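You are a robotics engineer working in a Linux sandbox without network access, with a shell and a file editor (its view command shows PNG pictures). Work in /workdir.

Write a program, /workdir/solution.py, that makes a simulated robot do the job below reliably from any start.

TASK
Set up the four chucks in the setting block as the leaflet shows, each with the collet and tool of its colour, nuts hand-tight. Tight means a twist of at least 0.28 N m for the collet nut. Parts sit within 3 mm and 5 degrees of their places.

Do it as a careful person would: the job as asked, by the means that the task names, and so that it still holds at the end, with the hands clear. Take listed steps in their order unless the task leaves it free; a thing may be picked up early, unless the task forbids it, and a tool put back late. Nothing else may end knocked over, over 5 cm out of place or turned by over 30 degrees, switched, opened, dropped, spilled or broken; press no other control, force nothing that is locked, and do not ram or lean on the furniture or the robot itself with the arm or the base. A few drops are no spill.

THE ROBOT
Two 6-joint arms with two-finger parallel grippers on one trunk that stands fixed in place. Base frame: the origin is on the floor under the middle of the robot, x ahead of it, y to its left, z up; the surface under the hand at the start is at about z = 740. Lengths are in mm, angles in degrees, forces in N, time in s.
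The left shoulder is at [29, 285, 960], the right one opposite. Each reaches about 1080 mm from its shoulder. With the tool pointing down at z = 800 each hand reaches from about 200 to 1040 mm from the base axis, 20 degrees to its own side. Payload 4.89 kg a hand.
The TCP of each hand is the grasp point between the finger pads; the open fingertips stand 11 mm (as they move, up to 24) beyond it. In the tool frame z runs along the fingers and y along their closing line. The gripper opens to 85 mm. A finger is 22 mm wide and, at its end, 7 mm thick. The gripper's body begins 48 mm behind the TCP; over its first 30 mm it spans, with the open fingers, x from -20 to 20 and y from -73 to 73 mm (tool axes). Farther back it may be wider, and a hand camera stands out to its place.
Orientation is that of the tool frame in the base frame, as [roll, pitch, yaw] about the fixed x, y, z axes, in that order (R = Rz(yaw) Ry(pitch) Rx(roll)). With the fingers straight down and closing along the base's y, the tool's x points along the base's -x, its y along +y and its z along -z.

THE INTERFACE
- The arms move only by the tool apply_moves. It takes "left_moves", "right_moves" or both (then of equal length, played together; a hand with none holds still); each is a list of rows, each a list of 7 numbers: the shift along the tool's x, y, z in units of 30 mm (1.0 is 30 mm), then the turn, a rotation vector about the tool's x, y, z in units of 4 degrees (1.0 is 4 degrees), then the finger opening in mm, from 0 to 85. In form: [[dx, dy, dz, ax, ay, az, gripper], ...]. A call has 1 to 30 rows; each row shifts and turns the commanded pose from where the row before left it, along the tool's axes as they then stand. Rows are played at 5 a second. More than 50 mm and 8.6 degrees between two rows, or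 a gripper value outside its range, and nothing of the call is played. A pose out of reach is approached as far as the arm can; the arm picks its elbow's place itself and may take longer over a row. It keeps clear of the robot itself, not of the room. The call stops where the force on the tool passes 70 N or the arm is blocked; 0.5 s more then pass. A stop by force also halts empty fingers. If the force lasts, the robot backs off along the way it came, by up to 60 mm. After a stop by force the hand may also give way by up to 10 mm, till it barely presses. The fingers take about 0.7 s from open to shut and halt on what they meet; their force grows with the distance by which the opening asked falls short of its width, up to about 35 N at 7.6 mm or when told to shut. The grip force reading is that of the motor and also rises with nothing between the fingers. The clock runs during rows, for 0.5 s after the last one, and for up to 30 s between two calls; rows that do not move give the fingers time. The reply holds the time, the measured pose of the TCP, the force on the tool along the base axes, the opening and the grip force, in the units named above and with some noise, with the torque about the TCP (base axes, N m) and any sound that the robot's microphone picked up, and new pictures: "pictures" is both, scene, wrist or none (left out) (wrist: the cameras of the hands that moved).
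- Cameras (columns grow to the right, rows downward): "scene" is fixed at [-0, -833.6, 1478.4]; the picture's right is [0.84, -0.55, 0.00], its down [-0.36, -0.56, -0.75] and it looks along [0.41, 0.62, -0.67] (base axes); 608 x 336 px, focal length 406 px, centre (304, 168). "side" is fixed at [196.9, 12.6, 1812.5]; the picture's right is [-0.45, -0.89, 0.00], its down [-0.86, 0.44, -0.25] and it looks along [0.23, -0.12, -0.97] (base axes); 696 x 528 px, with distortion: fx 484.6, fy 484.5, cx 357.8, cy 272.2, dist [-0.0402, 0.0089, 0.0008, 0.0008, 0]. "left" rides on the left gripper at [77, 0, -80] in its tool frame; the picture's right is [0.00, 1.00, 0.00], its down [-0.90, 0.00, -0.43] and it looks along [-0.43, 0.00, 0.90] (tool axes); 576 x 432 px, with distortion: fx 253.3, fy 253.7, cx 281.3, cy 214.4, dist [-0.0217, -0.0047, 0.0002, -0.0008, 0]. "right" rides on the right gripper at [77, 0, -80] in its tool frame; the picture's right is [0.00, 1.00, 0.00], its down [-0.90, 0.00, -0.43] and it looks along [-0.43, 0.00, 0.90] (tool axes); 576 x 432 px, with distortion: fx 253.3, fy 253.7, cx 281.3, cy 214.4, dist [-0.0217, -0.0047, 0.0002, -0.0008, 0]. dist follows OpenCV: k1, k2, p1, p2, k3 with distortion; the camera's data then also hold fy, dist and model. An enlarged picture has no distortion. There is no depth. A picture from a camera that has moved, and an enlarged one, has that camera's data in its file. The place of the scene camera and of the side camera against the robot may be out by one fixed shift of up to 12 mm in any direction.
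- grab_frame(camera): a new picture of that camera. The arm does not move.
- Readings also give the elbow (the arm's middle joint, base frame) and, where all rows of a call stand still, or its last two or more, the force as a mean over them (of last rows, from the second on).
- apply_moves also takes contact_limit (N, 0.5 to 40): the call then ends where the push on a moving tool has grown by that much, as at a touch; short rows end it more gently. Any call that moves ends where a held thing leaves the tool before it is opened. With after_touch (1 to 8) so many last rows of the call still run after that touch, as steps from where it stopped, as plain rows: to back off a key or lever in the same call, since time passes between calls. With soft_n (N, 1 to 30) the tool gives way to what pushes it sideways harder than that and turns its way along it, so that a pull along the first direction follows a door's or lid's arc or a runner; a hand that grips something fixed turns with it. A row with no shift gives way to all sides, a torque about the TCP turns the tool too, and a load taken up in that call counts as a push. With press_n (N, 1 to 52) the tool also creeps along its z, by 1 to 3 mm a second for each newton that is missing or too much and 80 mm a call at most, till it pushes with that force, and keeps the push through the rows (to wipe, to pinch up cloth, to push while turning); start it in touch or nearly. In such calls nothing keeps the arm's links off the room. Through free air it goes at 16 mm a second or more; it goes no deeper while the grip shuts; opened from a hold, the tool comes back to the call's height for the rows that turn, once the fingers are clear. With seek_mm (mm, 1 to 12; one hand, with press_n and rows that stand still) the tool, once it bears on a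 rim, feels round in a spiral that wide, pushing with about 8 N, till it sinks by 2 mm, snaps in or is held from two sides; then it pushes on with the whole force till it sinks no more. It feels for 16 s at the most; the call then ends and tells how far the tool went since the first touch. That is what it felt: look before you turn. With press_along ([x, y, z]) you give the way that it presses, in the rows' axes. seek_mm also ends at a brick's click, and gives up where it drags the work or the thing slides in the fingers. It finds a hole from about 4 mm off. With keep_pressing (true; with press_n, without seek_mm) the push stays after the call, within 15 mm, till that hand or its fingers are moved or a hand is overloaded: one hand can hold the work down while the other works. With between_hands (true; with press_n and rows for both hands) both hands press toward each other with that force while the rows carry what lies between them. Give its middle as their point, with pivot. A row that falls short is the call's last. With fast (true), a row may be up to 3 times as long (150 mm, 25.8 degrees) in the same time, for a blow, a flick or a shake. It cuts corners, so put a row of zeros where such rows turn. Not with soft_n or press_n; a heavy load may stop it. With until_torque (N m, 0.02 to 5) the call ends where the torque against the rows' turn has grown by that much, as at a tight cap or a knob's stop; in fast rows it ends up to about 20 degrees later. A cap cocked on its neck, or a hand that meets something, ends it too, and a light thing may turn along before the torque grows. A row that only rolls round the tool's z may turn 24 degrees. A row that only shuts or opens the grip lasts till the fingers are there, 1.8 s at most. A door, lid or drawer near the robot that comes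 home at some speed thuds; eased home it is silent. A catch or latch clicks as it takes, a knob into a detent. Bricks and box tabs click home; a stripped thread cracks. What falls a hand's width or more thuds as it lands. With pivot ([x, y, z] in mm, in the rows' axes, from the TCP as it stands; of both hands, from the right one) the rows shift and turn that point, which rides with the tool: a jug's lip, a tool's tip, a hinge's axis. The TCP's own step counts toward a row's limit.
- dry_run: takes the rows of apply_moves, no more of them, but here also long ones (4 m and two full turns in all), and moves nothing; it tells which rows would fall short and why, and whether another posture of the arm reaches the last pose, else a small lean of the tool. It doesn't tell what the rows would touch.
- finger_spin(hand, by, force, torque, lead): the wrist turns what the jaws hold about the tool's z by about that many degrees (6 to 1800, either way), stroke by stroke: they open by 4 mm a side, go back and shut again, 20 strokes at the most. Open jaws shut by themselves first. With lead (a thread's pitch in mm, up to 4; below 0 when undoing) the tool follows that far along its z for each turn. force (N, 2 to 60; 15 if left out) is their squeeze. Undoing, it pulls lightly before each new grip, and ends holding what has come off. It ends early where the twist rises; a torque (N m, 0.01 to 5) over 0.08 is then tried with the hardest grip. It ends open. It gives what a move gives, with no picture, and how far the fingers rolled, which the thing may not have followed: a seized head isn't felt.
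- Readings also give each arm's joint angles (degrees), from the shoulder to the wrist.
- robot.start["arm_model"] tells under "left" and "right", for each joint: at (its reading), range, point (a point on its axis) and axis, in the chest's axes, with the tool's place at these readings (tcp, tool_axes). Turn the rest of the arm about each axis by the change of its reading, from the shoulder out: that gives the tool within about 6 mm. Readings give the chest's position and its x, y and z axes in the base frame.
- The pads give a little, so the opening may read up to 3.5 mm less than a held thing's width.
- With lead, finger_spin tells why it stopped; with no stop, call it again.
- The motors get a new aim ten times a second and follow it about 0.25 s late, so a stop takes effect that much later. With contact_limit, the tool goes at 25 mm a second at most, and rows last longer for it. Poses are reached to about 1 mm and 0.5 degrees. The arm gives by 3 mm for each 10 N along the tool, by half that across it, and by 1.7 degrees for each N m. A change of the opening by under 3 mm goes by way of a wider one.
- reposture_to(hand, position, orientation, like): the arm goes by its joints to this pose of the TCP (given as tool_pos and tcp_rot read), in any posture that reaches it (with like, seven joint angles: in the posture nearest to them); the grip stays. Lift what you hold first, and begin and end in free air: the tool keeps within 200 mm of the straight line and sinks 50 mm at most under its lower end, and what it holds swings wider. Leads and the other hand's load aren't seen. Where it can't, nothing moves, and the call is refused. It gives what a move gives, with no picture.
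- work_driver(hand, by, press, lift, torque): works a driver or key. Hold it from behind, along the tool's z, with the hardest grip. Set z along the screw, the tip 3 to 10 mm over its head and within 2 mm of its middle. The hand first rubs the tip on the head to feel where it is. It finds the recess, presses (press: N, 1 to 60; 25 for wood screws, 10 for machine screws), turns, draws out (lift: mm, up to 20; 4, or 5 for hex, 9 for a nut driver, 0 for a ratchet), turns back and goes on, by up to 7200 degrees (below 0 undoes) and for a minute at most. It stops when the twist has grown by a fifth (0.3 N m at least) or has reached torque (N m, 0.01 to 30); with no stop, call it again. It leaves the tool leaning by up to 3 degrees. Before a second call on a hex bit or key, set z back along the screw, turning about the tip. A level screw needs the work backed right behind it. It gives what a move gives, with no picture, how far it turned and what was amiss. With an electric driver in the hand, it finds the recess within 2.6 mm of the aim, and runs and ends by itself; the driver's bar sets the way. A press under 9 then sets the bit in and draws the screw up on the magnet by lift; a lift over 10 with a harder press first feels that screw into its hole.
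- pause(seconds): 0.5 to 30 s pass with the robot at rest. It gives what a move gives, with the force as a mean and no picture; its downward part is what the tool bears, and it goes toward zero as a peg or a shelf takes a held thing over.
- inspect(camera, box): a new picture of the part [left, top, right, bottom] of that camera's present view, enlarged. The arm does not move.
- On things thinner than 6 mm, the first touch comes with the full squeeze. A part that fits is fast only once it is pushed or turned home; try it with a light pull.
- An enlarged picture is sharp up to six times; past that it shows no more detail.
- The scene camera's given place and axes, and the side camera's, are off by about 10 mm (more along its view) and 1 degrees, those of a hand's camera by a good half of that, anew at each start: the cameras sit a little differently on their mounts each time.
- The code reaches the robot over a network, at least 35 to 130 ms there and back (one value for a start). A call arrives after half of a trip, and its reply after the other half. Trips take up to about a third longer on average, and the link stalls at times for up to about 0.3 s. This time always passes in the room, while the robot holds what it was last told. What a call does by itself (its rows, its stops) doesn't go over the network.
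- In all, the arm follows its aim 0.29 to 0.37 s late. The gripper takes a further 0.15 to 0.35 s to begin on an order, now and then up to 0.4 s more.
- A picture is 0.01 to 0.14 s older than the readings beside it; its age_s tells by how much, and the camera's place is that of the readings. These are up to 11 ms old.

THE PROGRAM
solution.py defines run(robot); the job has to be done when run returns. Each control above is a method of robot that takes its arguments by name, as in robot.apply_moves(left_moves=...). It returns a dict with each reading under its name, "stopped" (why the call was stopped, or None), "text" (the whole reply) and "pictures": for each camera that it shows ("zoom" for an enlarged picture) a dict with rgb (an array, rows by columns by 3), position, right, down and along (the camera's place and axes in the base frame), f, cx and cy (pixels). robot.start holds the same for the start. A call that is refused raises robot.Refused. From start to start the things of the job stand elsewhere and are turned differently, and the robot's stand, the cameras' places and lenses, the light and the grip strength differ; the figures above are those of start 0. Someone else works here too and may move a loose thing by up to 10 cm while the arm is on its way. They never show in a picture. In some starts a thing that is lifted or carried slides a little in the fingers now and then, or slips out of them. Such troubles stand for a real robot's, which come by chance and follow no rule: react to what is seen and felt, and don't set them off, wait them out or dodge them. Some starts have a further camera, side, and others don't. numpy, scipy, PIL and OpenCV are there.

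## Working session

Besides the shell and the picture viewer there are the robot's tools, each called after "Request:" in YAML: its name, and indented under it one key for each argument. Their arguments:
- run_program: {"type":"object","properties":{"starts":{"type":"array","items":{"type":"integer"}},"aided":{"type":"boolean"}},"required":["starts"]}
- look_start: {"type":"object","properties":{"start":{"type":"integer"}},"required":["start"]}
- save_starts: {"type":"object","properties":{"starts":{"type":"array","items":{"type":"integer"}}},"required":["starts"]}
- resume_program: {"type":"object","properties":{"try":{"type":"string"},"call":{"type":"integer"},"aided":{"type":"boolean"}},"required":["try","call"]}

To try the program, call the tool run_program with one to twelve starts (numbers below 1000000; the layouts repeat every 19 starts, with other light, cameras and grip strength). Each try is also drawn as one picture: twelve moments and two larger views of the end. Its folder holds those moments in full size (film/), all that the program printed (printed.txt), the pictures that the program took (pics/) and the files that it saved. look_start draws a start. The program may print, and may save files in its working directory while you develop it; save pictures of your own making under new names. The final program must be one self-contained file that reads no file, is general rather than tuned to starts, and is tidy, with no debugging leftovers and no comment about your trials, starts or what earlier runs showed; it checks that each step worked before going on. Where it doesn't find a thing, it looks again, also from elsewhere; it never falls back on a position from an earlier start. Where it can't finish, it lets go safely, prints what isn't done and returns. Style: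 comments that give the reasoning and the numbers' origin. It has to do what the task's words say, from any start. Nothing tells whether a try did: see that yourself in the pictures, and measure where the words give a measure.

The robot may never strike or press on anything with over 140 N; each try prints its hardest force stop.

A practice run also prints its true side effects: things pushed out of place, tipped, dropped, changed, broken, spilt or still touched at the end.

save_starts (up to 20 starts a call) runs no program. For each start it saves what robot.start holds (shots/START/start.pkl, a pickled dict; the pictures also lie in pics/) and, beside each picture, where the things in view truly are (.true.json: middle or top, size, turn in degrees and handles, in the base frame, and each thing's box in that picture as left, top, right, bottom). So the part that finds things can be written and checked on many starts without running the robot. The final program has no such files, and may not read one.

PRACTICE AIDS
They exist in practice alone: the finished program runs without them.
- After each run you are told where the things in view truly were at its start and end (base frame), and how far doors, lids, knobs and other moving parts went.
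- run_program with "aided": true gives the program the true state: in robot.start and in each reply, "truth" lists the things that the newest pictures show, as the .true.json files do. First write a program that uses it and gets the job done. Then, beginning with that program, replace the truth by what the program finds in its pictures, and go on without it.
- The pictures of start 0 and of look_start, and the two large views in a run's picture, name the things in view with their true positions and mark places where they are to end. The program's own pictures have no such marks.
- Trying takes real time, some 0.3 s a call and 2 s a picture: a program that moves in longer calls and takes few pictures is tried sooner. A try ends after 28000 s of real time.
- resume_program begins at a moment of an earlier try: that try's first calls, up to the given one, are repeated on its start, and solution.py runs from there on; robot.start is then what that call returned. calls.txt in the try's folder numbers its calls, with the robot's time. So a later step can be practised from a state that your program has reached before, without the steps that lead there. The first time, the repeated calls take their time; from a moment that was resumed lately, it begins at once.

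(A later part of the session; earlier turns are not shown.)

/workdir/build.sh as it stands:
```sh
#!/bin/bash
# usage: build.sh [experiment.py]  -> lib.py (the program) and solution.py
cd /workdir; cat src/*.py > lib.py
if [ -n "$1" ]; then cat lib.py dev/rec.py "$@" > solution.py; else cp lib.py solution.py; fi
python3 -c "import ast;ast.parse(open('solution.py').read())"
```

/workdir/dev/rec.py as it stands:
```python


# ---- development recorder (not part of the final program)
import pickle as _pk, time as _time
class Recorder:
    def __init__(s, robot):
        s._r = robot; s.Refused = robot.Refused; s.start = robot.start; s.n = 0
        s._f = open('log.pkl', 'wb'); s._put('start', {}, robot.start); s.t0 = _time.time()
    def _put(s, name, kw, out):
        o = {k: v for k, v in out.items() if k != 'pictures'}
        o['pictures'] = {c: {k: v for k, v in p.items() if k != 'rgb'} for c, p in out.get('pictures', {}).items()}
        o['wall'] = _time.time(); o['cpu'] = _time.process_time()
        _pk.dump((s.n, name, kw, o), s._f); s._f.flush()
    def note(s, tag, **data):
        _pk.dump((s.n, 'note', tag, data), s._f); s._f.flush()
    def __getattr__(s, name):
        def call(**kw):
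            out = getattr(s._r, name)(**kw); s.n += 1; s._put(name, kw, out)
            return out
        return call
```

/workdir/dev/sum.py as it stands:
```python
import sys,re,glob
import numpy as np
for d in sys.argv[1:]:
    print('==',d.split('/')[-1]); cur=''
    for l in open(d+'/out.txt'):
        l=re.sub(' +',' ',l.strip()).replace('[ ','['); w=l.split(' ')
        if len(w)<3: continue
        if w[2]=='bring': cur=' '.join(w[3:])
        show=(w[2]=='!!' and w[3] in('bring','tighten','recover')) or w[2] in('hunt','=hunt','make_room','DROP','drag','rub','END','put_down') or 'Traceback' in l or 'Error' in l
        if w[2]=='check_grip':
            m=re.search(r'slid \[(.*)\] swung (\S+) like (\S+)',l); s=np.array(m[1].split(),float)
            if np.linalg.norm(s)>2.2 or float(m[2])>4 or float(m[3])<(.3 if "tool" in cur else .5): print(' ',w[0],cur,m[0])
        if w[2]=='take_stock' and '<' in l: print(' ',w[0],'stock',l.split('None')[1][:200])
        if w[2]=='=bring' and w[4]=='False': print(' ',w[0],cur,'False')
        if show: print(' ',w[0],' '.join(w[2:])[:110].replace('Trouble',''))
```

Request:
run_program:
  starts: [271,272,273,274,275,276,277,278,279,280,281,282]

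```text
start 271: the program ran to its end; ended at 1209 s after 808 calls; force stops 0; side effects: none; picture: runs/023_start271/film.png
truly, at the start (base frame, mm): red-ringed chuck middle [533.0, 105.0, 797.0], turned 14.0 degrees; red collet middle [319.0, -274.0, 757.0], turned -112.0 degrees; red-collared touch stylus middle [390.0, -508.0, 788.0], turned -90.0 degrees; yellow-ringed chuck middle [453.0, 273.0, 797.0], turned -152.0 degrees; yellow collet middle [226.0, -309.0, 757.0], turned 83.0 degrees; yellow-collared twist drill middle [390.0, -466.0, 793.0], turned -90.0 degrees; green-ringed chuck middle [367.0, -137.0, 760.0], turned -90.0 degrees; green collet middle [298.0, -577.0, 757.0], turned 39.0 degrees; green-collared reamer middle [390.0, -382.0, 791.0], turned -90.0 degrees; blue-ringed chuck middle [267.0, -208.0, 797.0], turned -34.0 degrees; blue collet middle [519.0, -381.0, 757.0], turned -79.0 degrees; blue-collared countersink middle [593.0, -548.0, 780.0], turned -15.0 degrees; collet nut middle [319.0, -66.0, 752.0], turned 39.0 degrees; collet nut middle [390.0, -277.0, 752.0], turned 56.0 degrees; collet nut middle [395.0, -46.0, 752.0], turned 167.0 degrees; collet nut middle [260.0, 17.0, 752.0], turned -116.0 degrees
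truly, at the end (base frame, mm): red-ringed chuck middle [480.0, -54.0, 803.0], turned -91.0 degrees; red collet middle [480.0, -54.0, 854.0], turned -109.0 degrees; red-collared touch stylus middle [480.0, -54.0, 882.0], turned 14.0 degrees; yellow-ringed chuck middle [480.0, -132.0, 803.0], turned 89.0 degrees; yellow collet middle [480.0, -132.0, 854.0], turned 98.0 degrees; yellow-collared twist drill middle [480.0, -132.0, 887.0], turned -75.0 degrees; green-ringed chuck middle [480.0, -209.0, 803.0], turned -91.0 degrees; green collet middle [479.0, -209.0, 854.0], turned 112.0 degrees; green-collared reamer middle [479.0, -208.0, 885.0], turned -31.0 degrees; blue-ringed chuck middle [480.0, -287.0, 803.0], turned -91.0 degrees; blue collet middle [479.0, -287.0, 854.0], turned -51.0 degrees; blue-collared countersink middle [479.0, -287.0, 877.0], turned 15.0 degrees; collet nut middle [480.0, -209.0, 863.0], turned -158.0 degrees; collet nut middle [480.0, -132.0, 863.0], turned -112.0 degrees; collet nut middle [480.0, -54.0, 863.0], turned -1.0 degrees; collet nut middle [480.0, -287.0, 863.0], turned 44.0 degrees
T1 (red): done
T2 (yellow): done
T3 (green): done
T4 (blue): done

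start 272: the program ran to its end; ended at 1225 s after 787 calls; force stops 0; side effects: none; picture: runs/023_start272/film.png
truly, at the start (base frame, mm): red-ringed chuck middle [411.0, -134.0, 797.0], turned -34.0 degrees; red collet middle [352.0, -425.0, 757.0], turned 12.0 degrees; red-collared touch stylus middle [490.0, -558.0, 788.0], turned -90.0 degrees; yellow-ringed chuck middle [395.0, 175.0, 797.0], turned 22.0 degrees; yellow collet middle [339.0, -377.0, 757.0], turned -102.0 degrees; yellow-collared twist drill middle [490.0, -516.0, 793.0], turned -90.0 degrees; green-ringed chuck middle [513.0, -248.0, 797.0], turned -73.0 degrees; green collet middle [336.0, -234.0, 757.0], turned -6.0 degrees; green-collared reamer middle [490.0, -432.0, 791.0], turned -90.0 degrees; blue-ringed chuck middle [555.0, 211.0, 797.0], turned 134.0 degrees; blue collet middle [686.0, -533.0, 757.0], turned -178.0 degrees; blue-collared countersink middle [503.0, -188.0, 780.0], turned -11.0 degrees; collet nut middle [354.0, 34.0, 752.0], turned -1.0 degrees; collet nut middle [719.0, 84.0, 752.0], turned -11.0 degrees; collet nut middle [613.0, -20.0, 752.0], turned 100.0 degrees; collet nut middle [454.0, -346.0, 752.0], turned 84.0 degrees
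truly, at the end (base frame, mm): red-ringed chuck middle [580.0, -103.0, 803.0], turned -90.0 degrees; red collet middle [581.0, -103.0, 854.0], turned 69.0 degrees; red-collared touch stylus middle [581.0, -103.0, 882.0], turned 0.0 degrees; yellow-ringed chuck middle [580.0, -181.0, 803.0], turned -90.0 degrees; yellow collet middle [581.0, -181.0, 854.0], turned -71.0 degrees; yellow-collared twist drill middle [581.0, -181.0, 887.0], turned -6.0 degrees; green-ringed chuck middle [580.0, -259.0, 803.0], turned -90.0 degrees; green collet middle [580.0, -259.0, 854.0], turned 25.0 degrees; green-collared reamer middle [580.0, -259.0, 885.0], turned -123.0 degrees; blue-ringed chuck middle [580.0, -337.0, 803.0], turned 89.0 degrees; blue collet middle [580.0, -337.0, 854.0], turned 102.0 degrees; blue-collared countersink middle [580.0, -336.0, 877.0], turned -10.0 degrees; collet nut middle [580.0, -337.0, 863.0], turned 162.0 degrees; collet nut middle [580.0, -259.0, 863.0], turned -164.0 degrees; collet nut middle [580.0, -103.0, 863.0], turned -112.0 degrees; collet nut middle [580.0, -181.0, 863.0], turned -102.0 degrees
T1 (red): done
T2 (yellow): done
T3 (green): done
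T4 (blue): done

start 273: the program ran to its end; ended at 1245 s after 811 calls; force stops 0; side effects: none; picture: runs/023_start273/film.png
truly, at the start (base frame, mm): red-ringed chuck middle [256.0, 115.0, 797.0], turned -79.0 degrees; red collet middle [470.0, -507.0, 757.0], turned 41.0 degrees; red-collared touch stylus middle [390.0, -458.0, 788.0], turned -90.0 degrees; yellow-ringed chuck middle [268.0, 226.0, 797.0], turned 55.0 degrees; yellow collet middle [423.0, -532.0, 757.0], turned 88.0 degrees; yellow-collared twist drill middle [390.0, -416.0, 793.0], turned -90.0 degrees; green-ringed chuck middle [336.0, 14.0, 797.0], turned 173.0 degrees; green collet middle [477.0, -340.0, 757.0], turned 88.0 degrees; green-collared reamer middle [390.0, -332.0, 791.0], turned -90.0 degrees; blue-ringed chuck middle [389.0, -162.0, 797.0], turned -171.0 degrees; blue collet middle [494.0, -405.0, 757.0], turned -126.0 degrees; blue-collared countersink middle [255.0, -438.0, 780.0], turned -160.0 degrees; collet nut middle [378.0, -73.0, 752.0], turned 58.0 degrees; collet nut middle [256.0, -50.0, 752.0], turned 20.0 degrees; collet nut middle [259.0, -205.0, 752.0], turned 148.0 degrees; collet nut middle [372.0, -243.0, 752.0], turned 19.0 degrees
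truly, at the end (base frame, mm): red-ringed chuck middle [480.0, -4.0, 803.0], turned -90.0 degrees; red collet middle [480.0, -3.0, 854.0], turned 87.0 degrees; red-collared touch stylus middle [480.0, -3.0, 882.0], turned 15.0 degrees; yellow-ringed chuck middle [480.0, -81.0, 803.0], turned -90.0 degrees; yellow collet middle [480.0, -80.0, 854.0], turned 151.0 degrees; yellow-collared twist drill middle [480.0, -81.0, 887.0], turned -12.0 degrees; green-ringed chuck middle [480.0, -160.0, 803.0], turned 90.0 degrees; green collet middle [480.0, -160.0, 854.0], turned 147.0 degrees; green-collared reamer middle [480.0, -159.0, 885.0], turned -59.0 degrees; blue-ringed chuck middle [480.0, -237.0, 803.0], turned 90.0 degrees; blue collet middle [480.0, -237.0, 854.0], turned -82.0 degrees; blue-collared countersink middle [479.0, -237.0, 877.0], turned -101.0 degrees; collet nut middle [480.0, -4.0, 863.0], turned -141.0 degrees; collet nut middle [480.0, -237.0, 863.0], turned -179.0 degrees; collet nut middle [480.0, -160.0, 863.0], turned -51.0 degrees; collet nut middle [480.0, -81.0, 863.0], turned -166.0 degrees
T1 (red): done
T2 (yellow): done
T3 (green): done
T4 (blue): done

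start 274: the program ran to its end; ended at 1573 s after 1066 calls; force stops 0; side effects: none; picture: runs/023_start274/film.png
truly, at the start (base frame, mm): red-ringed chuck middle [535.0, 136.0, 797.0], turned 45.0 degrees; red collet middle [379.0, -501.0, 757.0], turned 175.0 degrees; red-collared touch stylus middle [390.0, -458.0, 788.0], turned -90.0 degrees; yellow-ringed chuck middle [413.0, 253.0, 797.0], turned 129.0 degrees; yellow collet middle [320.0, -214.0, 757.0], turned -87.0 degrees; yellow-collared twist drill middle [390.0, -416.0, 793.0], turned -90.0 degrees; green-ringed chuck middle [356.0, 4.0, 797.0], turned 119.0 degrees; green collet middle [517.0, -331.0, 757.0], turned 134.0 degrees; green-collared reamer middle [390.0, -332.0, 791.0], turned -90.0 degrees; blue-ringed chuck middle [346.0, -78.0, 797.0], turned 180.0 degrees; blue collet middle [254.0, 18.0, 757.0], turned -170.0 degrees; blue-collared countersink middle [287.0, -517.0, 780.0], turned 48.0 degrees; collet nut middle [254.0, -134.0, 752.0], turned -154.0 degrees; collet nut middle [386.0, -233.0, 752.0], turned -165.0 degrees; collet nut middle [241.0, -416.0, 752.0], turned 161.0 degrees; collet nut middle [264.0, -221.0, 752.0], turned 154.0 degrees
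truly, at the end (base frame, mm): red-ringed chuck middle [480.0, -3.0, 803.0], turned -89.0 degrees; red collet middle [480.0, -3.0, 854.0], turned -151.0 degrees; red-collared touch stylus middle [480.0, -3.0, 882.0], turned -13.0 degrees; yellow-ringed chuck middle [480.0, -82.0, 803.0], turned 90.0 degrees; yellow collet middle [479.0, -82.0, 854.0], turned -79.0 degrees; yellow-collared twist drill middle [480.0, -82.0, 887.0], turned 1.0 degrees; green-ringed chuck middle [480.0, -160.0, 803.0], turned 91.0 degrees; green collet middle [480.0, -159.0, 854.0], turned 91.0 degrees; green-collared reamer middle [480.0, -159.0, 885.0], turned -59.0 degrees; blue-ringed chuck middle [480.0, -237.0, 803.0], turned 91.0 degrees; blue collet middle [480.0, -237.0, 854.0], turned 176.0 degrees; blue-collared countersink middle [480.0, -237.0, 877.0], turned 80.0 degrees; collet nut middle [480.0, -82.0, 863.0], turned 9.0 degrees; collet nut middle [480.0, -3.0, 863.0], turned 25.0 degrees; collet nut middle [480.0, -237.0, 863.0], turned -7.0 degrees; collet nut middle [480.0, -160.0, 863.0], turned -37.0 degrees
T1: the red collet slipped out of the fingers
T3: the nut slipped out of the fingers
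T1 (red): done
T2 (yellow): done
T3 (green): done
T4 (blue): done

start 275: the program ran to its end; ended at 1277 s after 797 calls; force stops 0; side effects: none; picture: runs/023_start275/film.png
truly, at the start (base frame, mm): red-ringed chuck middle [503.0, 397.0, 797.0], turned 69.0 degrees; red collet middle [285.0, -319.0, 757.0], turned 11.0 degrees; red-collared touch stylus middle [440.0, -408.0, 788.0], turned -90.0 degrees; yellow-ringed chuck middle [321.0, -21.0, 797.0], turned -150.0 degrees; yellow collet middle [374.0, -93.0, 757.0], turned -99.0 degrees; yellow-collared twist drill middle [440.0, -366.0, 793.0], turned -90.0 degrees; green-ringed chuck middle [392.0, 334.0, 797.0], turned -67.0 degrees; green collet middle [523.0, -403.0, 757.0], turned -111.0 degrees; green-collared reamer middle [440.0, -282.0, 791.0], turned -90.0 degrees; blue-ringed chuck middle [443.0, -58.0, 797.0], turned 51.0 degrees; blue collet middle [516.0, -297.0, 757.0], turned -155.0 degrees; blue-collared countersink middle [603.0, -396.0, 780.0], turned 49.0 degrees; collet nut middle [628.0, 193.0, 752.0], turned -74.0 degrees; collet nut middle [299.0, -136.0, 752.0], turned -35.0 degrees; collet nut middle [361.0, 72.0, 752.0], turned -39.0 degrees; collet nut middle [430.0, -164.0, 752.0], turned -32.0 degrees
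truly, at the end (base frame, mm): red-ringed chuck middle [530.0, 47.0, 803.0], turned -90.0 degrees; red collet middle [530.0, 47.0, 854.0], turned 29.0 degrees; red-collared touch stylus middle [530.0, 47.0, 882.0], turned 16.0 degrees; yellow-ringed chuck middle [530.0, -32.0, 803.0], turned 91.0 degrees; yellow collet middle [530.0, -32.0, 854.0], turned -95.0 degrees; yellow-collared twist drill middle [530.0, -32.0, 887.0], turned 71.0 degrees; green-ringed chuck middle [530.0, -109.0, 803.0], turned 90.0 degrees; green collet middle [530.0, -109.0, 854.0], turned -113.0 degrees; green-collared reamer middle [530.0, -109.0, 885.0], turned -43.0 degrees; blue-ringed chuck middle [530.0, -187.0, 803.0], turned -89.0 degrees; blue collet middle [530.0, -187.0, 854.0], turned -95.0 degrees; blue-collared countersink middle [529.0, -187.0, 877.0], turned 81.0 degrees; collet nut middle [530.0, -187.0, 863.0], turned 58.0 degrees; collet nut middle [530.0, -109.0, 863.0], turned 127.0 degrees; collet nut middle [530.0, 47.0, 863.0], turned 107.0 degrees; collet nut middle [530.0, -32.0, 863.0], turned 144.0 degrees
T1 (red): done
T2 (yellow): done
T3 (green): done
T4 (blue): done

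start 276: the program ran to its end; ended at 1279 s after 861 calls; force stops 0; side effects: none; picture: runs/023_start276/film.png
truly, at the start (base frame, mm): red-ringed chuck middle [256.0, 206.0, 797.0], turned -102.0 degrees; red collet middle [284.0, -483.0, 757.0], turned -13.0 degrees; red-collared touch stylus middle [390.0, -458.0, 788.0], turned -90.0 degrees; yellow-ringed chuck middle [249.0, 135.0, 797.0], turned -119.0 degrees; yellow collet middle [582.0, -360.0, 757.0], turned -152.0 degrees; yellow-collared twist drill middle [390.0, -416.0, 793.0], turned -90.0 degrees; green-ringed chuck middle [313.0, -150.0, 797.0], turned -87.0 degrees; green collet middle [448.0, -459.0, 757.0], turned 178.0 degrees; green-collared reamer middle [390.0, -332.0, 791.0], turned -90.0 degrees; blue-ringed chuck middle [487.0, 54.0, 800.0], turned -121.0 degrees; blue collet middle [231.0, -153.0, 757.0], turned 1.0 degrees; blue-collared countersink middle [236.0, -311.0, 780.0], turned -53.0 degrees; collet nut middle [380.0, -22.0, 752.0], turned -93.0 degrees; collet nut middle [305.0, -215.0, 752.0], turned 163.0 degrees; collet nut middle [304.0, -44.0, 752.0], turned 51.0 degrees; collet nut middle [391.0, -230.0, 752.0], turned 100.0 degrees
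truly, at the end (base frame, mm): red-ringed chuck middle [480.0, -3.0, 803.0], turned 90.0 degrees; red collet middle [480.0, -3.0, 854.0], turned -13.0 degrees; red-collared touch stylus middle [480.0, -3.0, 882.0], turned 1.0 degrees; yellow-ringed chuck middle [480.0, -81.0, 803.0], turned 91.0 degrees; yellow collet middle [480.0, -81.0, 854.0], turned -106.0 degrees; yellow-collared twist drill middle [480.0, -81.0, 887.0], turned 11.0 degrees; green-ringed chuck middle [480.0, -159.0, 803.0], turned -91.0 degrees; green collet middle [480.0, -159.0, 854.0], turned -168.0 degrees; green-collared reamer middle [480.0, -159.0, 885.0], turned -43.0 degrees; blue-ringed chuck middle [480.0, -237.0, 803.0], turned 89.0 degrees; blue collet middle [480.0, -237.0, 854.0], turned 1.0 degrees; blue-collared countersink middle [480.0, -237.0, 877.0], turned -23.0 degrees; collet nut middle [480.0, -3.0, 863.0], turned 68.0 degrees; collet nut middle [480.0, -159.0, 863.0], turned -50.0 degrees; collet nut middle [480.0, -237.0, 863.0], turned -139.0 degrees; collet nut middle [480.0, -81.0, 863.0], turned -70.0 degrees
T4: the nut is no longer where it was
T1 (red): done
T2 (yellow): done
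T3 (green): done
T4 (blue): done

start 277: the program ran to its end; ended at 1492 s after 1031 calls; force stops 0; side effects: none; picture: runs/023_start277/film.png
truly, at the start (base frame, mm): red-ringed chuck middle [582.0, 311.0, 797.0], turned 116.0 degrees; red collet middle [500.0, -345.0, 757.0], turned -179.0 degrees; red-collared touch stylus middle [440.0, -358.0, 788.0], turned -90.0 degrees; yellow-ringed chuck middle [295.0, 268.0, 797.0], turned 126.0 degrees; yellow collet middle [523.0, -244.0, 757.0], turned 64.0 degrees; yellow-collared twist drill middle [440.0, -316.0, 793.0], turned -90.0 degrees; green-ringed chuck middle [466.0, 411.0, 797.0], turned 27.0 degrees; green collet middle [397.0, 20.0, 751.0], turned -22.0 degrees; green-collared reamer middle [440.0, -232.0, 791.0], turned -90.0 degrees; blue-ringed chuck middle [401.0, 63.0, 761.0], turned -31.0 degrees; blue collet middle [282.0, -292.0, 757.0], turned 16.0 degrees; blue-collared countersink middle [482.0, -150.0, 780.0], turned 29.0 degrees; collet nut middle [308.0, 97.0, 752.0], turned 136.0 degrees; collet nut middle [358.0, 18.0, 752.0], turned -81.0 degrees; collet nut middle [438.0, -45.0, 752.0], turned 159.0 degrees; collet nut middle [408.0, -129.0, 752.0], turned -22.0 degrees
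truly, at the end (base frame, mm): red-ringed chuck middle [530.0, 96.0, 803.0], turned 91.0 degrees; red collet middle [530.0, 97.0, 854.0], turned -59.0 degrees; red-collared touch stylus middle [530.0, 96.0, 882.0], turned 15.0 degrees; yellow-ringed chuck middle [530.0, 19.0, 803.0], turned 89.0 degrees; yellow collet middle [530.0, 19.0, 854.0], turned 136.0 degrees; yellow-collared twist drill middle [530.0, 19.0, 887.0], turned 107.0 degrees; green-ringed chuck middle [530.0, -60.0, 803.0], turned -90.0 degrees; green collet middle [531.0, -60.0, 854.0], turned 13.0 degrees; green-collared reamer middle [531.0, -60.0, 885.0], turned -56.0 degrees; blue-ringed chuck middle [530.0, -137.0, 803.0], turned 90.0 degrees; blue collet middle [530.0, -137.0, 854.0], turned 46.0 degrees; blue-collared countersink middle [530.0, -137.0, 877.0], turned 60.0 degrees; collet nut middle [530.0, -137.0, 863.0], turned -62.0 degrees; collet nut middle [530.0, -60.0, 863.0], turned 109.0 degrees; collet nut middle [530.0, 96.0, 863.0], turned -38.0 degrees; collet nut middle [530.0, 19.0, 863.0], turned 154.0 degrees
T1: the red collet slipped out of the fingers
T1 (red): done
T2 (yellow): done
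T3 (green): done
T4 (blue): done

start 278: the program ran to its end; ended at 1348 s after 954 calls; force stops 0; side effects: none; picture: runs/023_start278/film.png
truly, at the start (base frame, mm): red-ringed chuck middle [450.0, 4.0, 797.0], turned 15.0 degrees; red collet middle [296.0, -194.0, 757.0], turned -153.0 degrees; red-collared touch stylus middle [440.0, -408.0, 788.0], turned -90.0 degrees; yellow-ringed chuck middle [537.0, 208.0, 797.0], turned 121.0 degrees; yellow collet middle [321.0, -298.0, 757.0], turned 119.0 degrees; yellow-collared twist drill middle [440.0, -366.0, 793.0], turned -90.0 degrees; green-ringed chuck middle [298.0, -73.0, 797.0], turned 154.0 degrees; green collet middle [408.0, -56.0, 757.0], turned 23.0 degrees; green-collared reamer middle [440.0, -282.0, 791.0], turned -90.0 degrees; blue-ringed chuck middle [359.0, 61.0, 797.0], turned 162.0 degrees; blue collet middle [504.0, -385.0, 757.0], turned -113.0 degrees; blue-collared countersink middle [487.0, -230.0, 780.0], turned 162.0 degrees; collet nut middle [441.0, -120.0, 752.0], turned -38.0 degrees; collet nut middle [494.0, -294.0, 752.0], turned -37.0 degrees; collet nut middle [400.0, -218.0, 752.0], turned -102.0 degrees; collet nut middle [369.0, -114.0, 752.0], turned 94.0 degrees
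truly, at the end (base frame, mm): red-ringed chuck middle [530.0, 47.0, 803.0], turned -91.0 degrees; red collet middle [530.0, 47.0, 854.0], turned -124.0 degrees; red-collared touch stylus middle [530.0, 47.0, 882.0], turned 0.0 degrees; yellow-ringed chuck middle [530.0, -32.0, 803.0], turned 90.0 degrees; yellow collet middle [530.0, -32.0, 854.0], turned 151.0 degrees; yellow-collared twist drill middle [531.0, -32.0, 887.0], turned -130.0 degrees; green-ringed chuck middle [530.0, -109.0, 803.0], turned 89.0 degrees; green collet middle [530.0, -109.0, 854.0], turned 20.0 degrees; green-collared reamer middle [530.0, -109.0, 885.0], turned -18.0 degrees; blue-ringed chuck middle [530.0, -187.0, 803.0], turned 91.0 degrees; blue collet middle [530.0, -187.0, 854.0], turned -69.0 degrees; blue-collared countersink middle [530.0, -187.0, 877.0], turned 148.0 degrees; collet nut middle [530.0, 47.0, 863.0], turned 140.0 degrees; collet nut middle [530.0, -187.0, 863.0], turned -160.0 degrees; collet nut middle [530.0, -109.0, 863.0], turned 85.0 degrees; collet nut middle [530.0, -32.0, 863.0], turned -104.0 degrees
T3: the nut is no longer where it was
T1 (red): done
T2 (yellow): done
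T3 (green): done
T4 (blue): done

start 279: the program ran to its end; ended at 1427 s after 1011 calls; force stops 0; side effects: none; picture: runs/023_start279/film.png
truly, at the start (base frame, mm): red-ringed chuck middle [489.0, 245.0, 797.0], turned 150.0 degrees; red collet middle [433.0, -590.0, 757.0], turned 74.0 degrees; red-collared touch stylus middle [390.0, -558.0, 788.0], turned -90.0 degrees; yellow-ringed chuck middle [496.0, 118.0, 760.0], turned 90.0 degrees; yellow collet middle [286.0, -252.0, 757.0], turned 44.0 degrees; yellow-collared twist drill middle [390.0, -516.0, 793.0], turned -90.0 degrees; green-ringed chuck middle [406.0, -61.0, 797.0], turned -156.0 degrees; green collet middle [373.0, -249.0, 757.0], turned -33.0 degrees; green-collared reamer middle [390.0, -432.0, 791.0], turned -90.0 degrees; blue-ringed chuck middle [382.0, 170.0, 797.0], turned -107.0 degrees; blue collet middle [266.0, -325.0, 757.0], turned -174.0 degrees; blue-collared countersink middle [500.0, -467.0, 780.0], turned 113.0 degrees; collet nut middle [498.0, 23.0, 752.0], turned -53.0 degrees; collet nut middle [240.0, -52.0, 752.0], turned -24.0 degrees; collet nut middle [299.0, -124.0, 752.0], turned -168.0 degrees; collet nut middle [372.0, -177.0, 752.0], turned -31.0 degrees
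truly, at the end (base frame, mm): red-ringed chuck middle [480.0, -103.0, 803.0], turned 91.0 degrees; red collet middle [480.0, -104.0, 854.0], turned -171.0 degrees; red-collared touch stylus middle [480.0, -104.0, 882.0], turned 1.0 degrees; yellow-ringed chuck middle [480.0, -181.0, 803.0], turned -91.0 degrees; yellow collet middle [480.0, -181.0, 854.0], turned 45.0 degrees; yellow-collared twist drill middle [480.0, -181.0, 887.0], turned 30.0 degrees; green-ringed chuck middle [480.0, -260.0, 803.0], turned 91.0 degrees; green collet middle [480.0, -260.0, 854.0], turned -33.0 degrees; green-collared reamer middle [480.0, -260.0, 885.0], turned -10.0 degrees; blue-ringed chuck middle [480.0, -338.0, 803.0], turned 91.0 degrees; blue collet middle [480.0, -338.0, 854.0], turned -146.0 degrees; blue-collared countersink middle [480.0, -337.0, 877.0], turned 143.0 degrees; collet nut middle [480.0, -103.0, 863.0], turned 120.0 degrees; collet nut middle [480.0, -338.0, 863.0], turned 139.0 degrees; collet nut middle [480.0, -260.0, 863.0], turned -8.0 degrees; collet nut middle [480.0, -181.0, 863.0], turned 130.0 degrees
T1: the red collet slipped out of the fingers
T1 (red): done
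T2 (yellow): done
T3 (green): done
T4 (blue): done

start 280: the program ran to its end; ended at 1219 s after 804 calls; force stops 0; side effects: none; picture: runs/023_start280/film.png
truly, at the start (base frame, mm): red-ringed chuck middle [707.0, 191.0, 797.0], turned -16.0 degrees; red collet middle [407.0, -37.0, 757.0], turned 69.0 degrees; red-collared touch stylus middle [540.0, -408.0, 788.0], turned -90.0 degrees; yellow-ringed chuck middle [418.0, 354.0, 797.0], turned 145.0 degrees; yellow collet middle [525.0, -486.0, 757.0], turned 87.0 degrees; yellow-collared twist drill middle [540.0, -366.0, 793.0], turned -90.0 degrees; green-ringed chuck middle [705.0, 113.0, 797.0], turned 114.0 degrees; green collet middle [546.0, -47.0, 757.0], turned -3.0 degrees; green-collared reamer middle [540.0, -282.0, 791.0], turned -90.0 degrees; blue-ringed chuck middle [565.0, 21.0, 797.0], turned 69.0 degrees; blue collet middle [631.0, -474.0, 757.0], turned -117.0 degrees; blue-collared countersink middle [528.0, -159.0, 780.0], turned -43.0 degrees; collet nut middle [438.0, -134.0, 752.0], turned 114.0 degrees; collet nut middle [383.0, 155.0, 752.0], turned 175.0 degrees; collet nut middle [467.0, 24.0, 752.0], turned -79.0 degrees; collet nut middle [698.0, -319.0, 752.0], turned 61.0 degrees
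truly, at the end (base frame, mm): red-ringed chuck middle [630.0, 46.0, 803.0], turned -90.0 degrees; red collet middle [630.0, 46.0, 854.0], turned 67.0 degrees; red-collared touch stylus middle [630.0, 46.0, 882.0], turned 15.0 degrees; yellow-ringed chuck middle [630.0, -31.0, 803.0], turned 91.0 degrees; yellow collet middle [630.0, -32.0, 854.0], turned 152.0 degrees; yellow-collared twist drill middle [631.0, -32.0, 887.0], turned -63.0 degrees; green-ringed chuck middle [630.0, -109.0, 803.0], turned 91.0 degrees; green collet middle [629.0, -109.0, 854.0], turned -4.0 degrees; green-collared reamer middle [629.0, -109.0, 885.0], turned -60.0 degrees; blue-ringed chuck middle [630.0, -187.0, 803.0], turned -89.0 degrees; blue collet middle [630.0, -186.0, 854.0], turned -21.0 degrees; blue-collared countersink middle [630.0, -186.0, 877.0], turned -40.0 degrees; collet nut middle [630.0, -31.0, 863.0], turned -69.0 degrees; collet nut middle [630.0, -187.0, 863.0], turned -39.0 degrees; collet nut middle [630.0, 46.0, 863.0], turned 85.0 degrees; collet nut middle [630.0, -109.0, 863.0], turned -123.0 degrees
T1 (red): done
T2 (yellow): done
T3 (green): done
T4 (blue): done

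start 281: the program ran to its end; ended at 2435 s after 1855 calls; force stops 0; side effects: none; picture: runs/023_start281/film.png
truly, at the start (base frame, mm): red-ringed chuck middle [529.0, 208.0, 797.0], turned 81.0 degrees; red collet middle [241.0, -642.0, 757.0], turned 148.0 degrees; red-collared touch stylus middle [390.0, -558.0, 788.0], turned -90.0 degrees; yellow-ringed chuck middle [533.0, -3.0, 797.0], turned 176.0 degrees; yellow collet middle [318.0, -158.0, 757.0], turned -148.0 degrees; yellow-collared twist drill middle [390.0, -516.0, 793.0], turned -90.0 degrees; green-ringed chuck middle [558.0, 107.0, 797.0], turned 11.0 degrees; green collet middle [374.0, -187.0, 757.0], turned 37.0 degrees; green-collared reamer middle [390.0, -432.0, 791.0], turned -90.0 degrees; blue-ringed chuck middle [318.0, 230.0, 797.0], turned -169.0 degrees; blue collet middle [248.0, -470.0, 757.0], turned 164.0 degrees; blue-collared countersink middle [259.0, -351.0, 780.0], turned 76.0 degrees; collet nut middle [324.0, -75.0, 752.0], turned -74.0 degrees; collet nut middle [417.0, -266.0, 752.0], turned -81.0 degrees; collet nut middle [393.0, -374.0, 752.0], turned -12.0 degrees; collet nut middle [316.0, -252.0, 752.0], turned -34.0 degrees
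truly, at the end (base frame, mm): red-ringed chuck middle [480.0, -103.0, 803.0], turned -89.0 degrees; red collet middle [480.0, -104.0, 854.0], turned -114.0 degrees; red-collared touch stylus middle [480.0, -104.0, 882.0], turned 1.0 degrees; yellow-ringed chuck middle [480.0, -181.0, 803.0], turned 90.0 degrees; yellow collet middle [480.0, -181.0, 854.0], turned -146.0 degrees; yellow-collared twist drill middle [480.0, -181.0, 887.0], turned 128.0 degrees; green-ringed chuck middle [243.0, -239.0, 760.0], turned -3.0 degrees; green collet middle [374.0, -187.0, 757.0], turned 37.0 degrees; green-collared reamer middle [390.0, -432.0, 791.0], turned -90.0 degrees; blue-ringed chuck middle [480.0, -338.0, 803.0], turned 91.0 degrees; blue collet middle [480.0, -338.0, 854.0], turned -146.0 degrees; blue-collared countersink middle [480.0, -338.0, 877.0], turned 78.0 degrees; collet nut middle [480.0, -103.0, 863.0], turned 27.0 degrees; collet nut middle [480.0, -181.0, 863.0], turned 97.0 degrees; collet nut middle [480.0, -338.0, 863.0], turned 148.0 degrees; collet nut middle [316.0, -252.0, 752.0], turned -34.0 degrees
T1: the red chuck slipped out of the fingers
T3: the green chuck slipped out of the fingers
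T3: the green chuck cannot be brought to its socket in this grip
T3: the green chuck is caught
T3: the green chuck is caught
T3: the green chuck is caught
T3: the green chuck is caught
T3: the green chuck slipped out of the fingers
T3: the green chuck is caught
T3: the green chuck is caught
T3: the green chuck is caught
T3: the green chuck is caught
T3: the green chuck is caught
T1 (red): done
T2 (yellow): done
T3 (green): not done: chuck, collet, nut, tool, tightening
T4 (blue): done

start 282: the program ran to its end; ended at 1565 s after 1048 calls; force stops 0; side effects: none; picture: runs/023_start282/film.png
truly, at the start (base frame, mm): red-ringed chuck middle [473.0, -19.0, 797.0], turned -160.0 degrees; red collet middle [390.0, -278.0, 757.0], turned 98.0 degrees; red-collared touch stylus middle [440.0, -508.0, 788.0], turned -90.0 degrees; yellow-ringed chuck middle [302.0, 129.0, 797.0], turned -143.0 degrees; yellow collet middle [439.0, -321.0, 757.0], turned -6.0 degrees; yellow-collared twist drill middle [440.0, -466.0, 793.0], turned -90.0 degrees; green-ringed chuck middle [519.0, 261.0, 760.0], turned 172.0 degrees; green collet middle [563.0, -459.0, 757.0], turned 58.0 degrees; green-collared reamer middle [440.0, -382.0, 791.0], turned -90.0 degrees; blue-ringed chuck middle [410.0, -199.0, 797.0], turned -71.0 degrees; blue collet middle [474.0, -246.0, 757.0], turned -41.0 degrees; blue-collared countersink middle [400.0, -451.0, 780.0], turned 109.0 degrees; collet nut middle [309.0, -46.0, 752.0], turned -123.0 degrees; collet nut middle [522.0, 65.0, 752.0], turned 66.0 degrees; collet nut middle [335.0, -216.0, 752.0], turned 141.0 degrees; collet nut middle [314.0, -120.0, 752.0], turned -20.0 degrees
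truly, at the end (base frame, mm): red-ringed chuck middle [530.0, -54.0, 803.0], turned 89.0 degrees; red collet middle [530.0, -53.0, 854.0], turned 113.0 degrees; red-collared touch stylus middle [530.0, -53.0, 882.0], turned 18.0 degrees; yellow-ringed chuck middle [530.0, -131.0, 803.0], turned 90.0 degrees; yellow collet middle [530.0, -130.0, 854.0], turned 50.0 degrees; yellow-collared twist drill middle [530.0, -130.0, 887.0], turned 20.0 degrees; green-ringed chuck middle [530.0, -209.0, 803.0], turned -91.0 degrees; green collet middle [530.0, -209.0, 854.0], turned 103.0 degrees; green-collared reamer middle [530.0, -209.0, 885.0], turned 42.0 degrees; blue-ringed chuck middle [530.0, -287.0, 803.0], turned -91.0 degrees; blue collet middle [530.0, -287.0, 854.0], turned -35.0 degrees; blue-collared countersink middle [530.0, -287.0, 877.0], turned 140.0 degrees; collet nut middle [530.0, -287.0, 863.0], turned 40.0 degrees; collet nut middle [530.0, -54.0, 863.0], turned -162.0 degrees; collet nut middle [530.0, -209.0, 863.0], turned -50.0 degrees; collet nut middle [530.0, -131.0, 863.0], turned 141.0 degrees
T3: the green chuck slipped out of the fingers
T3: the nut is no longer where it was
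T2: the fingers did not close on the nut
T1 (red): done
T2 (yellow): done
T3 (green): done
T4 (blue): done
```

```bash
cd /workdir && ls runs/023_start281 | head; head -c 600 runs/023_start281/calls.txt; echo; grep -n -i "stop\|short\|block" runs/023_start281/calls.txt | grep -v -i "contact\|torque" | cut -c1-330 | head -40
```

```text
calls.txt
film
film.png
pics
printed.txt
solution.py
1 0.1 s dry_run
2 3.6 s apply_moves
3 3.7 s dry_run
4 6.4 s apply_moves
5 6.5 s grab_frame
6 7.0 s dry_run
7 9.2 s apply_moves
8 9.3 s grab_frame
9 9.8 s dry_run
10 12.1 s apply_moves
11 12.2 s inspect
12 12.3 s inspect
13 12.4 s dry_run
14 14.7 s apply_moves
15 15.0 s inspect
16 15.1 s inspect
17 15.2 s dry_run
18 17.5 s apply_moves
19 17.6 s inspect
20 17.7 s inspect
21 17.8 s dry_run
22 20.5 s apply_moves
23 20.6 s inspect
24 20.7 s inspect
25 20.8 s dry_run
26 23.5 s apply_moves
27 23.6 s inspect
28 23.7 s inspect
29 23.8 s dry_run
30 27.4 s apply_moves
31 27.4 s inspect
32 27.5 s inspect
```

View /workdir/runs/023_start281/film.png

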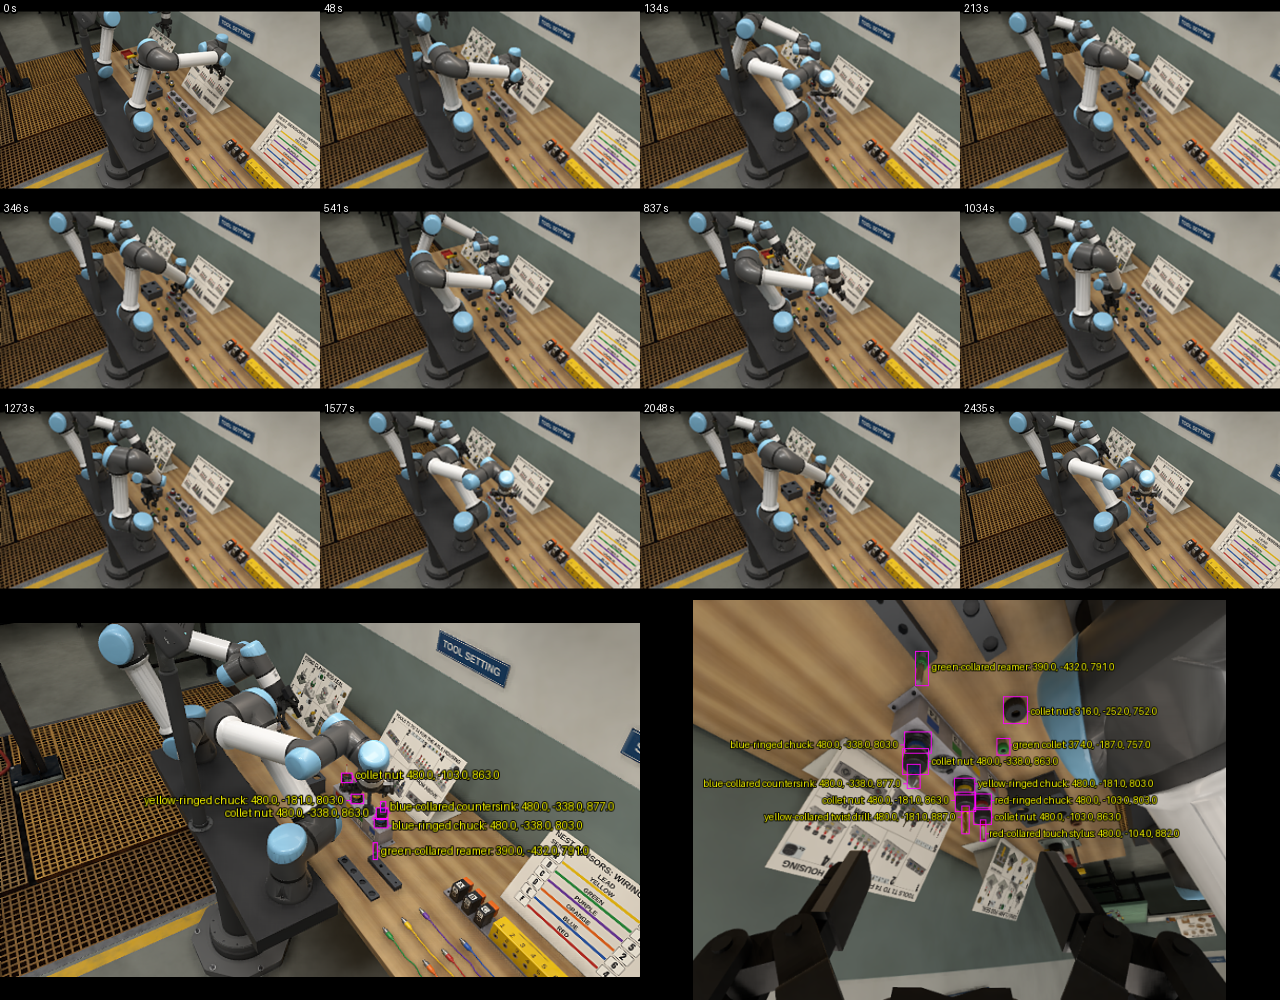

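```bash
cd /workdir && ls runs/023_start281/film; ls runs/023_start281/pics | wc -l; awk '$2>985 && $2<1060' runs/023_start281/calls.txt | tr '\n' ';' | sed 's/ s / /g'; python3 - <<'E'
import cv2,glob,numpy as np
f=sorted(glob.glob('/workdir/runs/023_start281/film/*'))
print(f)
ims=[cv2.imread(x) for x in f if any(k in x for k in('1034','1273'))] or [cv2.imread(f[7]),cv2.imread(f[8])]
cv2.imwrite('/workdir/v/p.png',np.hstack(ims))
E
./build.sh dev/trace.py
```

```text
00_0s.png
01_48s.png
02_134s.png
03_213s.png
04_346s.png
05_541s.png
06_837s.png
07_1034s.png
08_1273s.png
09_1577s.png
10_2048s.png
11_2435s.png
1232
796 987.3 apply_moves;797 987.5 inspect;798 987.6 inspect;799 987.7 dry_run;800 992.8 apply_moves;801 1004.2 dry_run;802 1004.3 dry_run;803 1007.4 apply_moves;804 1007.5 inspect;805 1007.6 dry_run;806 1010.7 apply_moves;807 1010.8 inspect;808 1010.9 dry_run;809 1014.0 apply_moves;810 1014.1 inspect;811 1022.8 dry_run;812 1028.3 apply_moves;813 1028.3 inspect;814 1030.5 apply_moves;815 1032.8 apply_moves;816 1033.9 apply_moves;817 1035.4 apply_moves;818 1037.9 apply_moves;819 1039.3 apply_moves;820 1040.2 apply_moves;821 1040.4 dry_run;822 1040.5 dry_run;823 1045.2 apply_moves;824 1045.3 dry_run;825 1048.8 apply_moves;826 1048.9 inspect;827 1049.0 dry_run;828 1053.7 apply_moves;829 1053.8 inspect;830 1054.0 dry_run;831 1055.9 apply_moves;832 1056.1 inspect;833 1056.2 inspect;834 1056.3 dry_run;835 1058.6 apply_moves;836 1058.7 inspect;837 1058.8 inspect;838 1058.9 dry_run;['/workdir/runs/023_start281/film/00_0s.png', '/workdir/runs/023_start281/film/01_48s.png', '/workdir/runs/023_start281/film/02_134s.png', '/workdir/runs/023_start281/film/03_213s.png', '/workdir/runs/023_start281/film/04_346s.png', '/workdir/runs/023_start281/film/05_541s.png', '/workdir/runs/023_start281/film/06_837s.png',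 '/workdir/runs/023_start281/film/07_1034s.png', '/workdir/runs/023_start281/film/08_1273s.png', '/workdir/runs/023_start281/film/09_1577s.png', '/workdir/runs/023_start281/film/10_2048s.png', '/workdir/runs/023_start281/film/11_2435s.png']
```

View /workdir/v/p.png

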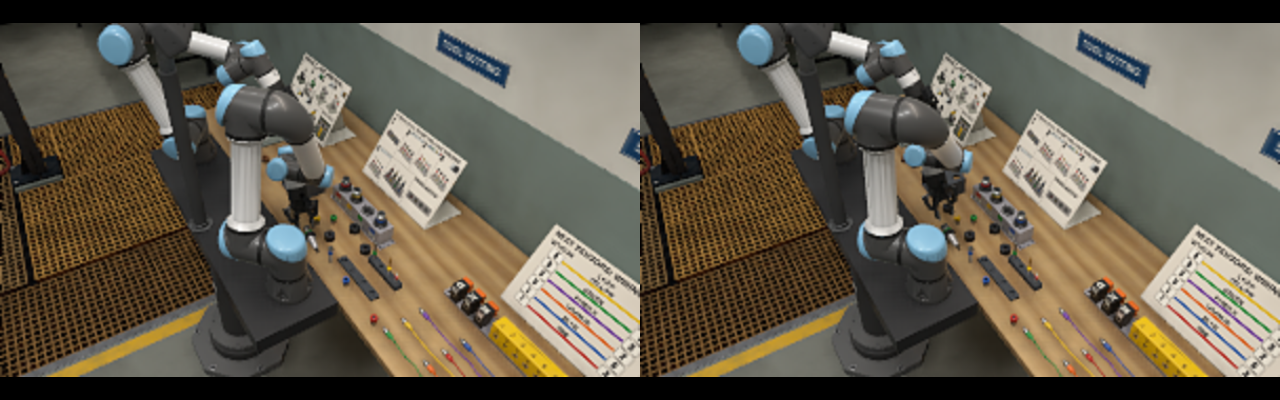

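Request:
run_program:
  starts: [281,282]

```text
start 281: the program ran to its end; ended at 1954 s after 1478 calls; force stops 0; side effects: none; picture: runs/024_start281/film.png
truly, at the start (base frame, mm): red-ringed chuck middle [529.0, 208.0, 797.0], turned 81.0 degrees; red collet middle [241.0, -642.0, 757.0], turned 148.0 degrees; red-collared touch stylus middle [390.0, -558.0, 788.0], turned -90.0 degrees; yellow-ringed chuck middle [533.0, -3.0, 797.0], turned 176.0 degrees; yellow collet middle [318.0, -158.0, 757.0], turned -148.0 degrees; yellow-collared twist drill middle [390.0, -516.0, 793.0], turned -90.0 degrees; green-ringed chuck middle [558.0, 107.0, 797.0], turned 11.0 degrees; green collet middle [374.0, -187.0, 757.0], turned 37.0 degrees; green-collared reamer middle [390.0, -432.0, 791.0], turned -90.0 degrees; blue-ringed chuck middle [318.0, 230.0, 797.0], turned -169.0 degrees; blue collet middle [248.0, -470.0, 757.0], turned 164.0 degrees; blue-collared countersink middle [259.0, -351.0, 780.0], turned 76.0 degrees; collet nut middle [324.0, -75.0, 752.0], turned -74.0 degrees; collet nut middle [417.0, -266.0, 752.0], turned -81.0 degrees; collet nut middle [393.0, -374.0, 752.0], turned -12.0 degrees; collet nut middle [316.0, -252.0, 752.0], turned -34.0 degrees
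truly, at the end (base frame, mm): red-ringed chuck middle [480.0, -103.0, 803.0], turned -90.0 degrees; red collet middle [479.0, -103.0, 854.0], turned -121.0 degrees; red-collared touch stylus middle [480.0, -103.0, 882.0], turned 1.0 degrees; yellow-ringed chuck middle [480.0, -181.0, 803.0], turned 90.0 degrees; yellow collet middle [480.0, -181.0, 854.0], turned -146.0 degrees; yellow-collared twist drill middle [480.0, -181.0, 887.0], turned 140.0 degrees; green-ringed chuck middle [480.0, -259.0, 803.0], turned -89.0 degrees; green collet middle [480.0, -259.0, 854.0], turned 33.0 degrees; green-collared reamer middle [480.0, -259.0, 885.0], turned -71.0 degrees; blue-ringed chuck middle [480.0, -337.0, 803.0], turned 90.0 degrees; blue collet middle [480.0, -337.0, 854.0], turned -150.0 degrees; blue-collared countersink middle [480.0, -337.0, 877.0], turned 75.0 degrees; collet nut middle [480.0, -103.0, 863.0], turned 44.0 degrees; collet nut middle [480.0, -181.0, 863.0], turned 92.0 degrees; collet nut middle [480.0, -259.0, 863.0], turned 147.0 degrees; collet nut middle [480.0, -337.0, 863.0], turned 93.0 degrees
T3: the green tool slipped out of the fingers
T3: the green tool cannot be brought to its socket in this grip
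T3: the green tool cannot be brought to its socket in this grip
T1 (red): done
T2 (yellow): done
T3 (green): done
T4 (blue): done

start 282: the program ran to its end; ended at 1473 s after 974 calls; force stops 0; side effects: none; picture: runs/024_start282/film.png
truly, at the start (base frame, mm): red-ringed chuck middle [473.0, -19.0, 797.0], turned -160.0 degrees; red collet middle [390.0, -278.0, 757.0], turned 98.0 degrees; red-collared touch stylus middle [440.0, -508.0, 788.0], turned -90.0 degrees; yellow-ringed chuck middle [302.0, 129.0, 797.0], turned -143.0 degrees; yellow collet middle [439.0, -321.0, 757.0], turned -6.0 degrees; yellow-collared twist drill middle [440.0, -466.0, 793.0], turned -90.0 degrees; green-ringed chuck middle [519.0, 261.0, 760.0], turned 172.0 degrees; green collet middle [563.0, -459.0, 757.0], turned 58.0 degrees; green-collared reamer middle [440.0, -382.0, 791.0], turned -90.0 degrees; blue-ringed chuck middle [410.0, -199.0, 797.0], turned -71.0 degrees; blue collet middle [474.0, -246.0, 757.0], turned -41.0 degrees; blue-collared countersink middle [400.0, -451.0, 780.0], turned 109.0 degrees; collet nut middle [309.0, -46.0, 752.0], turned -123.0 degrees; collet nut middle [522.0, 65.0, 752.0], turned 66.0 degrees; collet nut middle [335.0, -216.0, 752.0], turned 141.0 degrees; collet nut middle [314.0, -120.0, 752.0], turned -20.0 degrees
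truly, at the end (base frame, mm): red-ringed chuck middle [530.0, -53.0, 803.0], turned 90.0 degrees; red collet middle [530.0, -53.0, 854.0], turned 112.0 degrees; red-collared touch stylus middle [530.0, -53.0, 882.0], turned 14.0 degrees; yellow-ringed chuck middle [530.0, -131.0, 803.0], turned 90.0 degrees; yellow collet middle [531.0, -131.0, 854.0], turned -21.0 degrees; yellow-collared twist drill middle [531.0, -131.0, 887.0], turned -14.0 degrees; green-ringed chuck middle [530.0, -208.0, 803.0], turned 90.0 degrees; green collet middle [530.0, -208.0, 854.0], turned 101.0 degrees; green-collared reamer middle [530.0, -208.0, 885.0], turned -37.0 degrees; blue-ringed chuck middle [530.0, -287.0, 803.0], turned -90.0 degrees; blue collet middle [531.0, -287.0, 854.0], turned -36.0 degrees; blue-collared countersink middle [530.0, -287.0, 877.0], turned 140.0 degrees; collet nut middle [530.0, -287.0, 863.0], turned 37.0 degrees; collet nut middle [530.0, -53.0, 863.0], turned -163.0 degrees; collet nut middle [530.0, -131.0, 863.0], turned -43.0 degrees; collet nut middle [530.0, -208.0, 863.0], turned 142.0 degrees
T4: the nut is no longer where it was
T1 (red): done
T2 (yellow): done
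T3 (green): done
T4 (blue): done
```

```bash
cd /workdir; ./build.sh; python3 dev/sum.py runs/024_start28* | cut -c1-200; ls runs/023_start281/pics | sed -n 1,12p; grep -c "inspect\|grab" runs/023_start281/calls.txt; cat runs/023_start281/pics/100_*.json; grep -h "caught" runs/0*/out.txt | head; grep -l "caught" runs/0*/printed.txt
```

```text
== 024_start281
  645 !! bring ('the green tool slipped out of the fingers')
  719 stock  2: <green tool [326.6 -135.1 752.4] l85@68 y-112> cpu2
  777 !! bring ('the green tool cannot be brought to its socket in this grip')
  777 put_down right
  854 stock  1: <green tool [267.8 -113. 756. ] l80@87 y-93> cpu2
  901 !! bring ('the green tool cannot be brought to its socket in this grip')
  901 put_down right
  980 stock  1: <green tool [337.9 -232. 748.9] t89.1@-88> cpu2
  1033 2 green tool 1 False
  1103 hunt green tool [32] ((0.45, <green tool [479.9 -258.9 842.3] t0.0@0>), (0.45, <green tool [479.9 -258.9 842.3
  1112 =hunt -> True cpu5
  1112 stock  1: <green tool [480.1 -258.4 933.6] l0@172 y180> cpu9
  1121 make_room <green tool [480.4 -258.5 933.5] l0@160 y180> [24]
  1130 put_down right
  1135 2 green tool 2 False
  1208 stock  1: <green tool [226.5 -275.9 750.6] l86@-120 y60> cpu2
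  1233 make_room <green tool [276.2 -195.3 747.8] t90.5@-122> [24]
  1241 put_down right
  1245 2 green tool 2 False
  1318 stock  1: <green tool [354. -218.7 744.4] t85.9@-91> cpu2
  1478 END cpu 119 wall 2879
== 024_start282
  114 stock  16: <green chuck [502. 210.1 743. ] t74.5@71> cpu18
  317 2 green chuck 0 slid [4.3 0.1 0.3] swung 37.9 like 0.80
  613 !! bring ('the nut is no longer where it was')
  974 END cpu 76 wall 2151
000_left.json
000_left.png
000_right.json
000_right.png
000_scene.json
000_scene.png
000_side.json
000_side.png
006_right.json
006_right.png
009_right.json
009_right.png
612
{"position": [506.4, 10.4, 1139.0], "right": [-1.0, -0.0004, 0.0003], "down": [-0.0003, 0.9604, 0.2788], "along": [-0.0004, 0.2788, -0.9604], "f": 410.9, "cx": 468.5, "cy": 354.3, "age_s": 0.037}runs/023_start281/printed.txt
```

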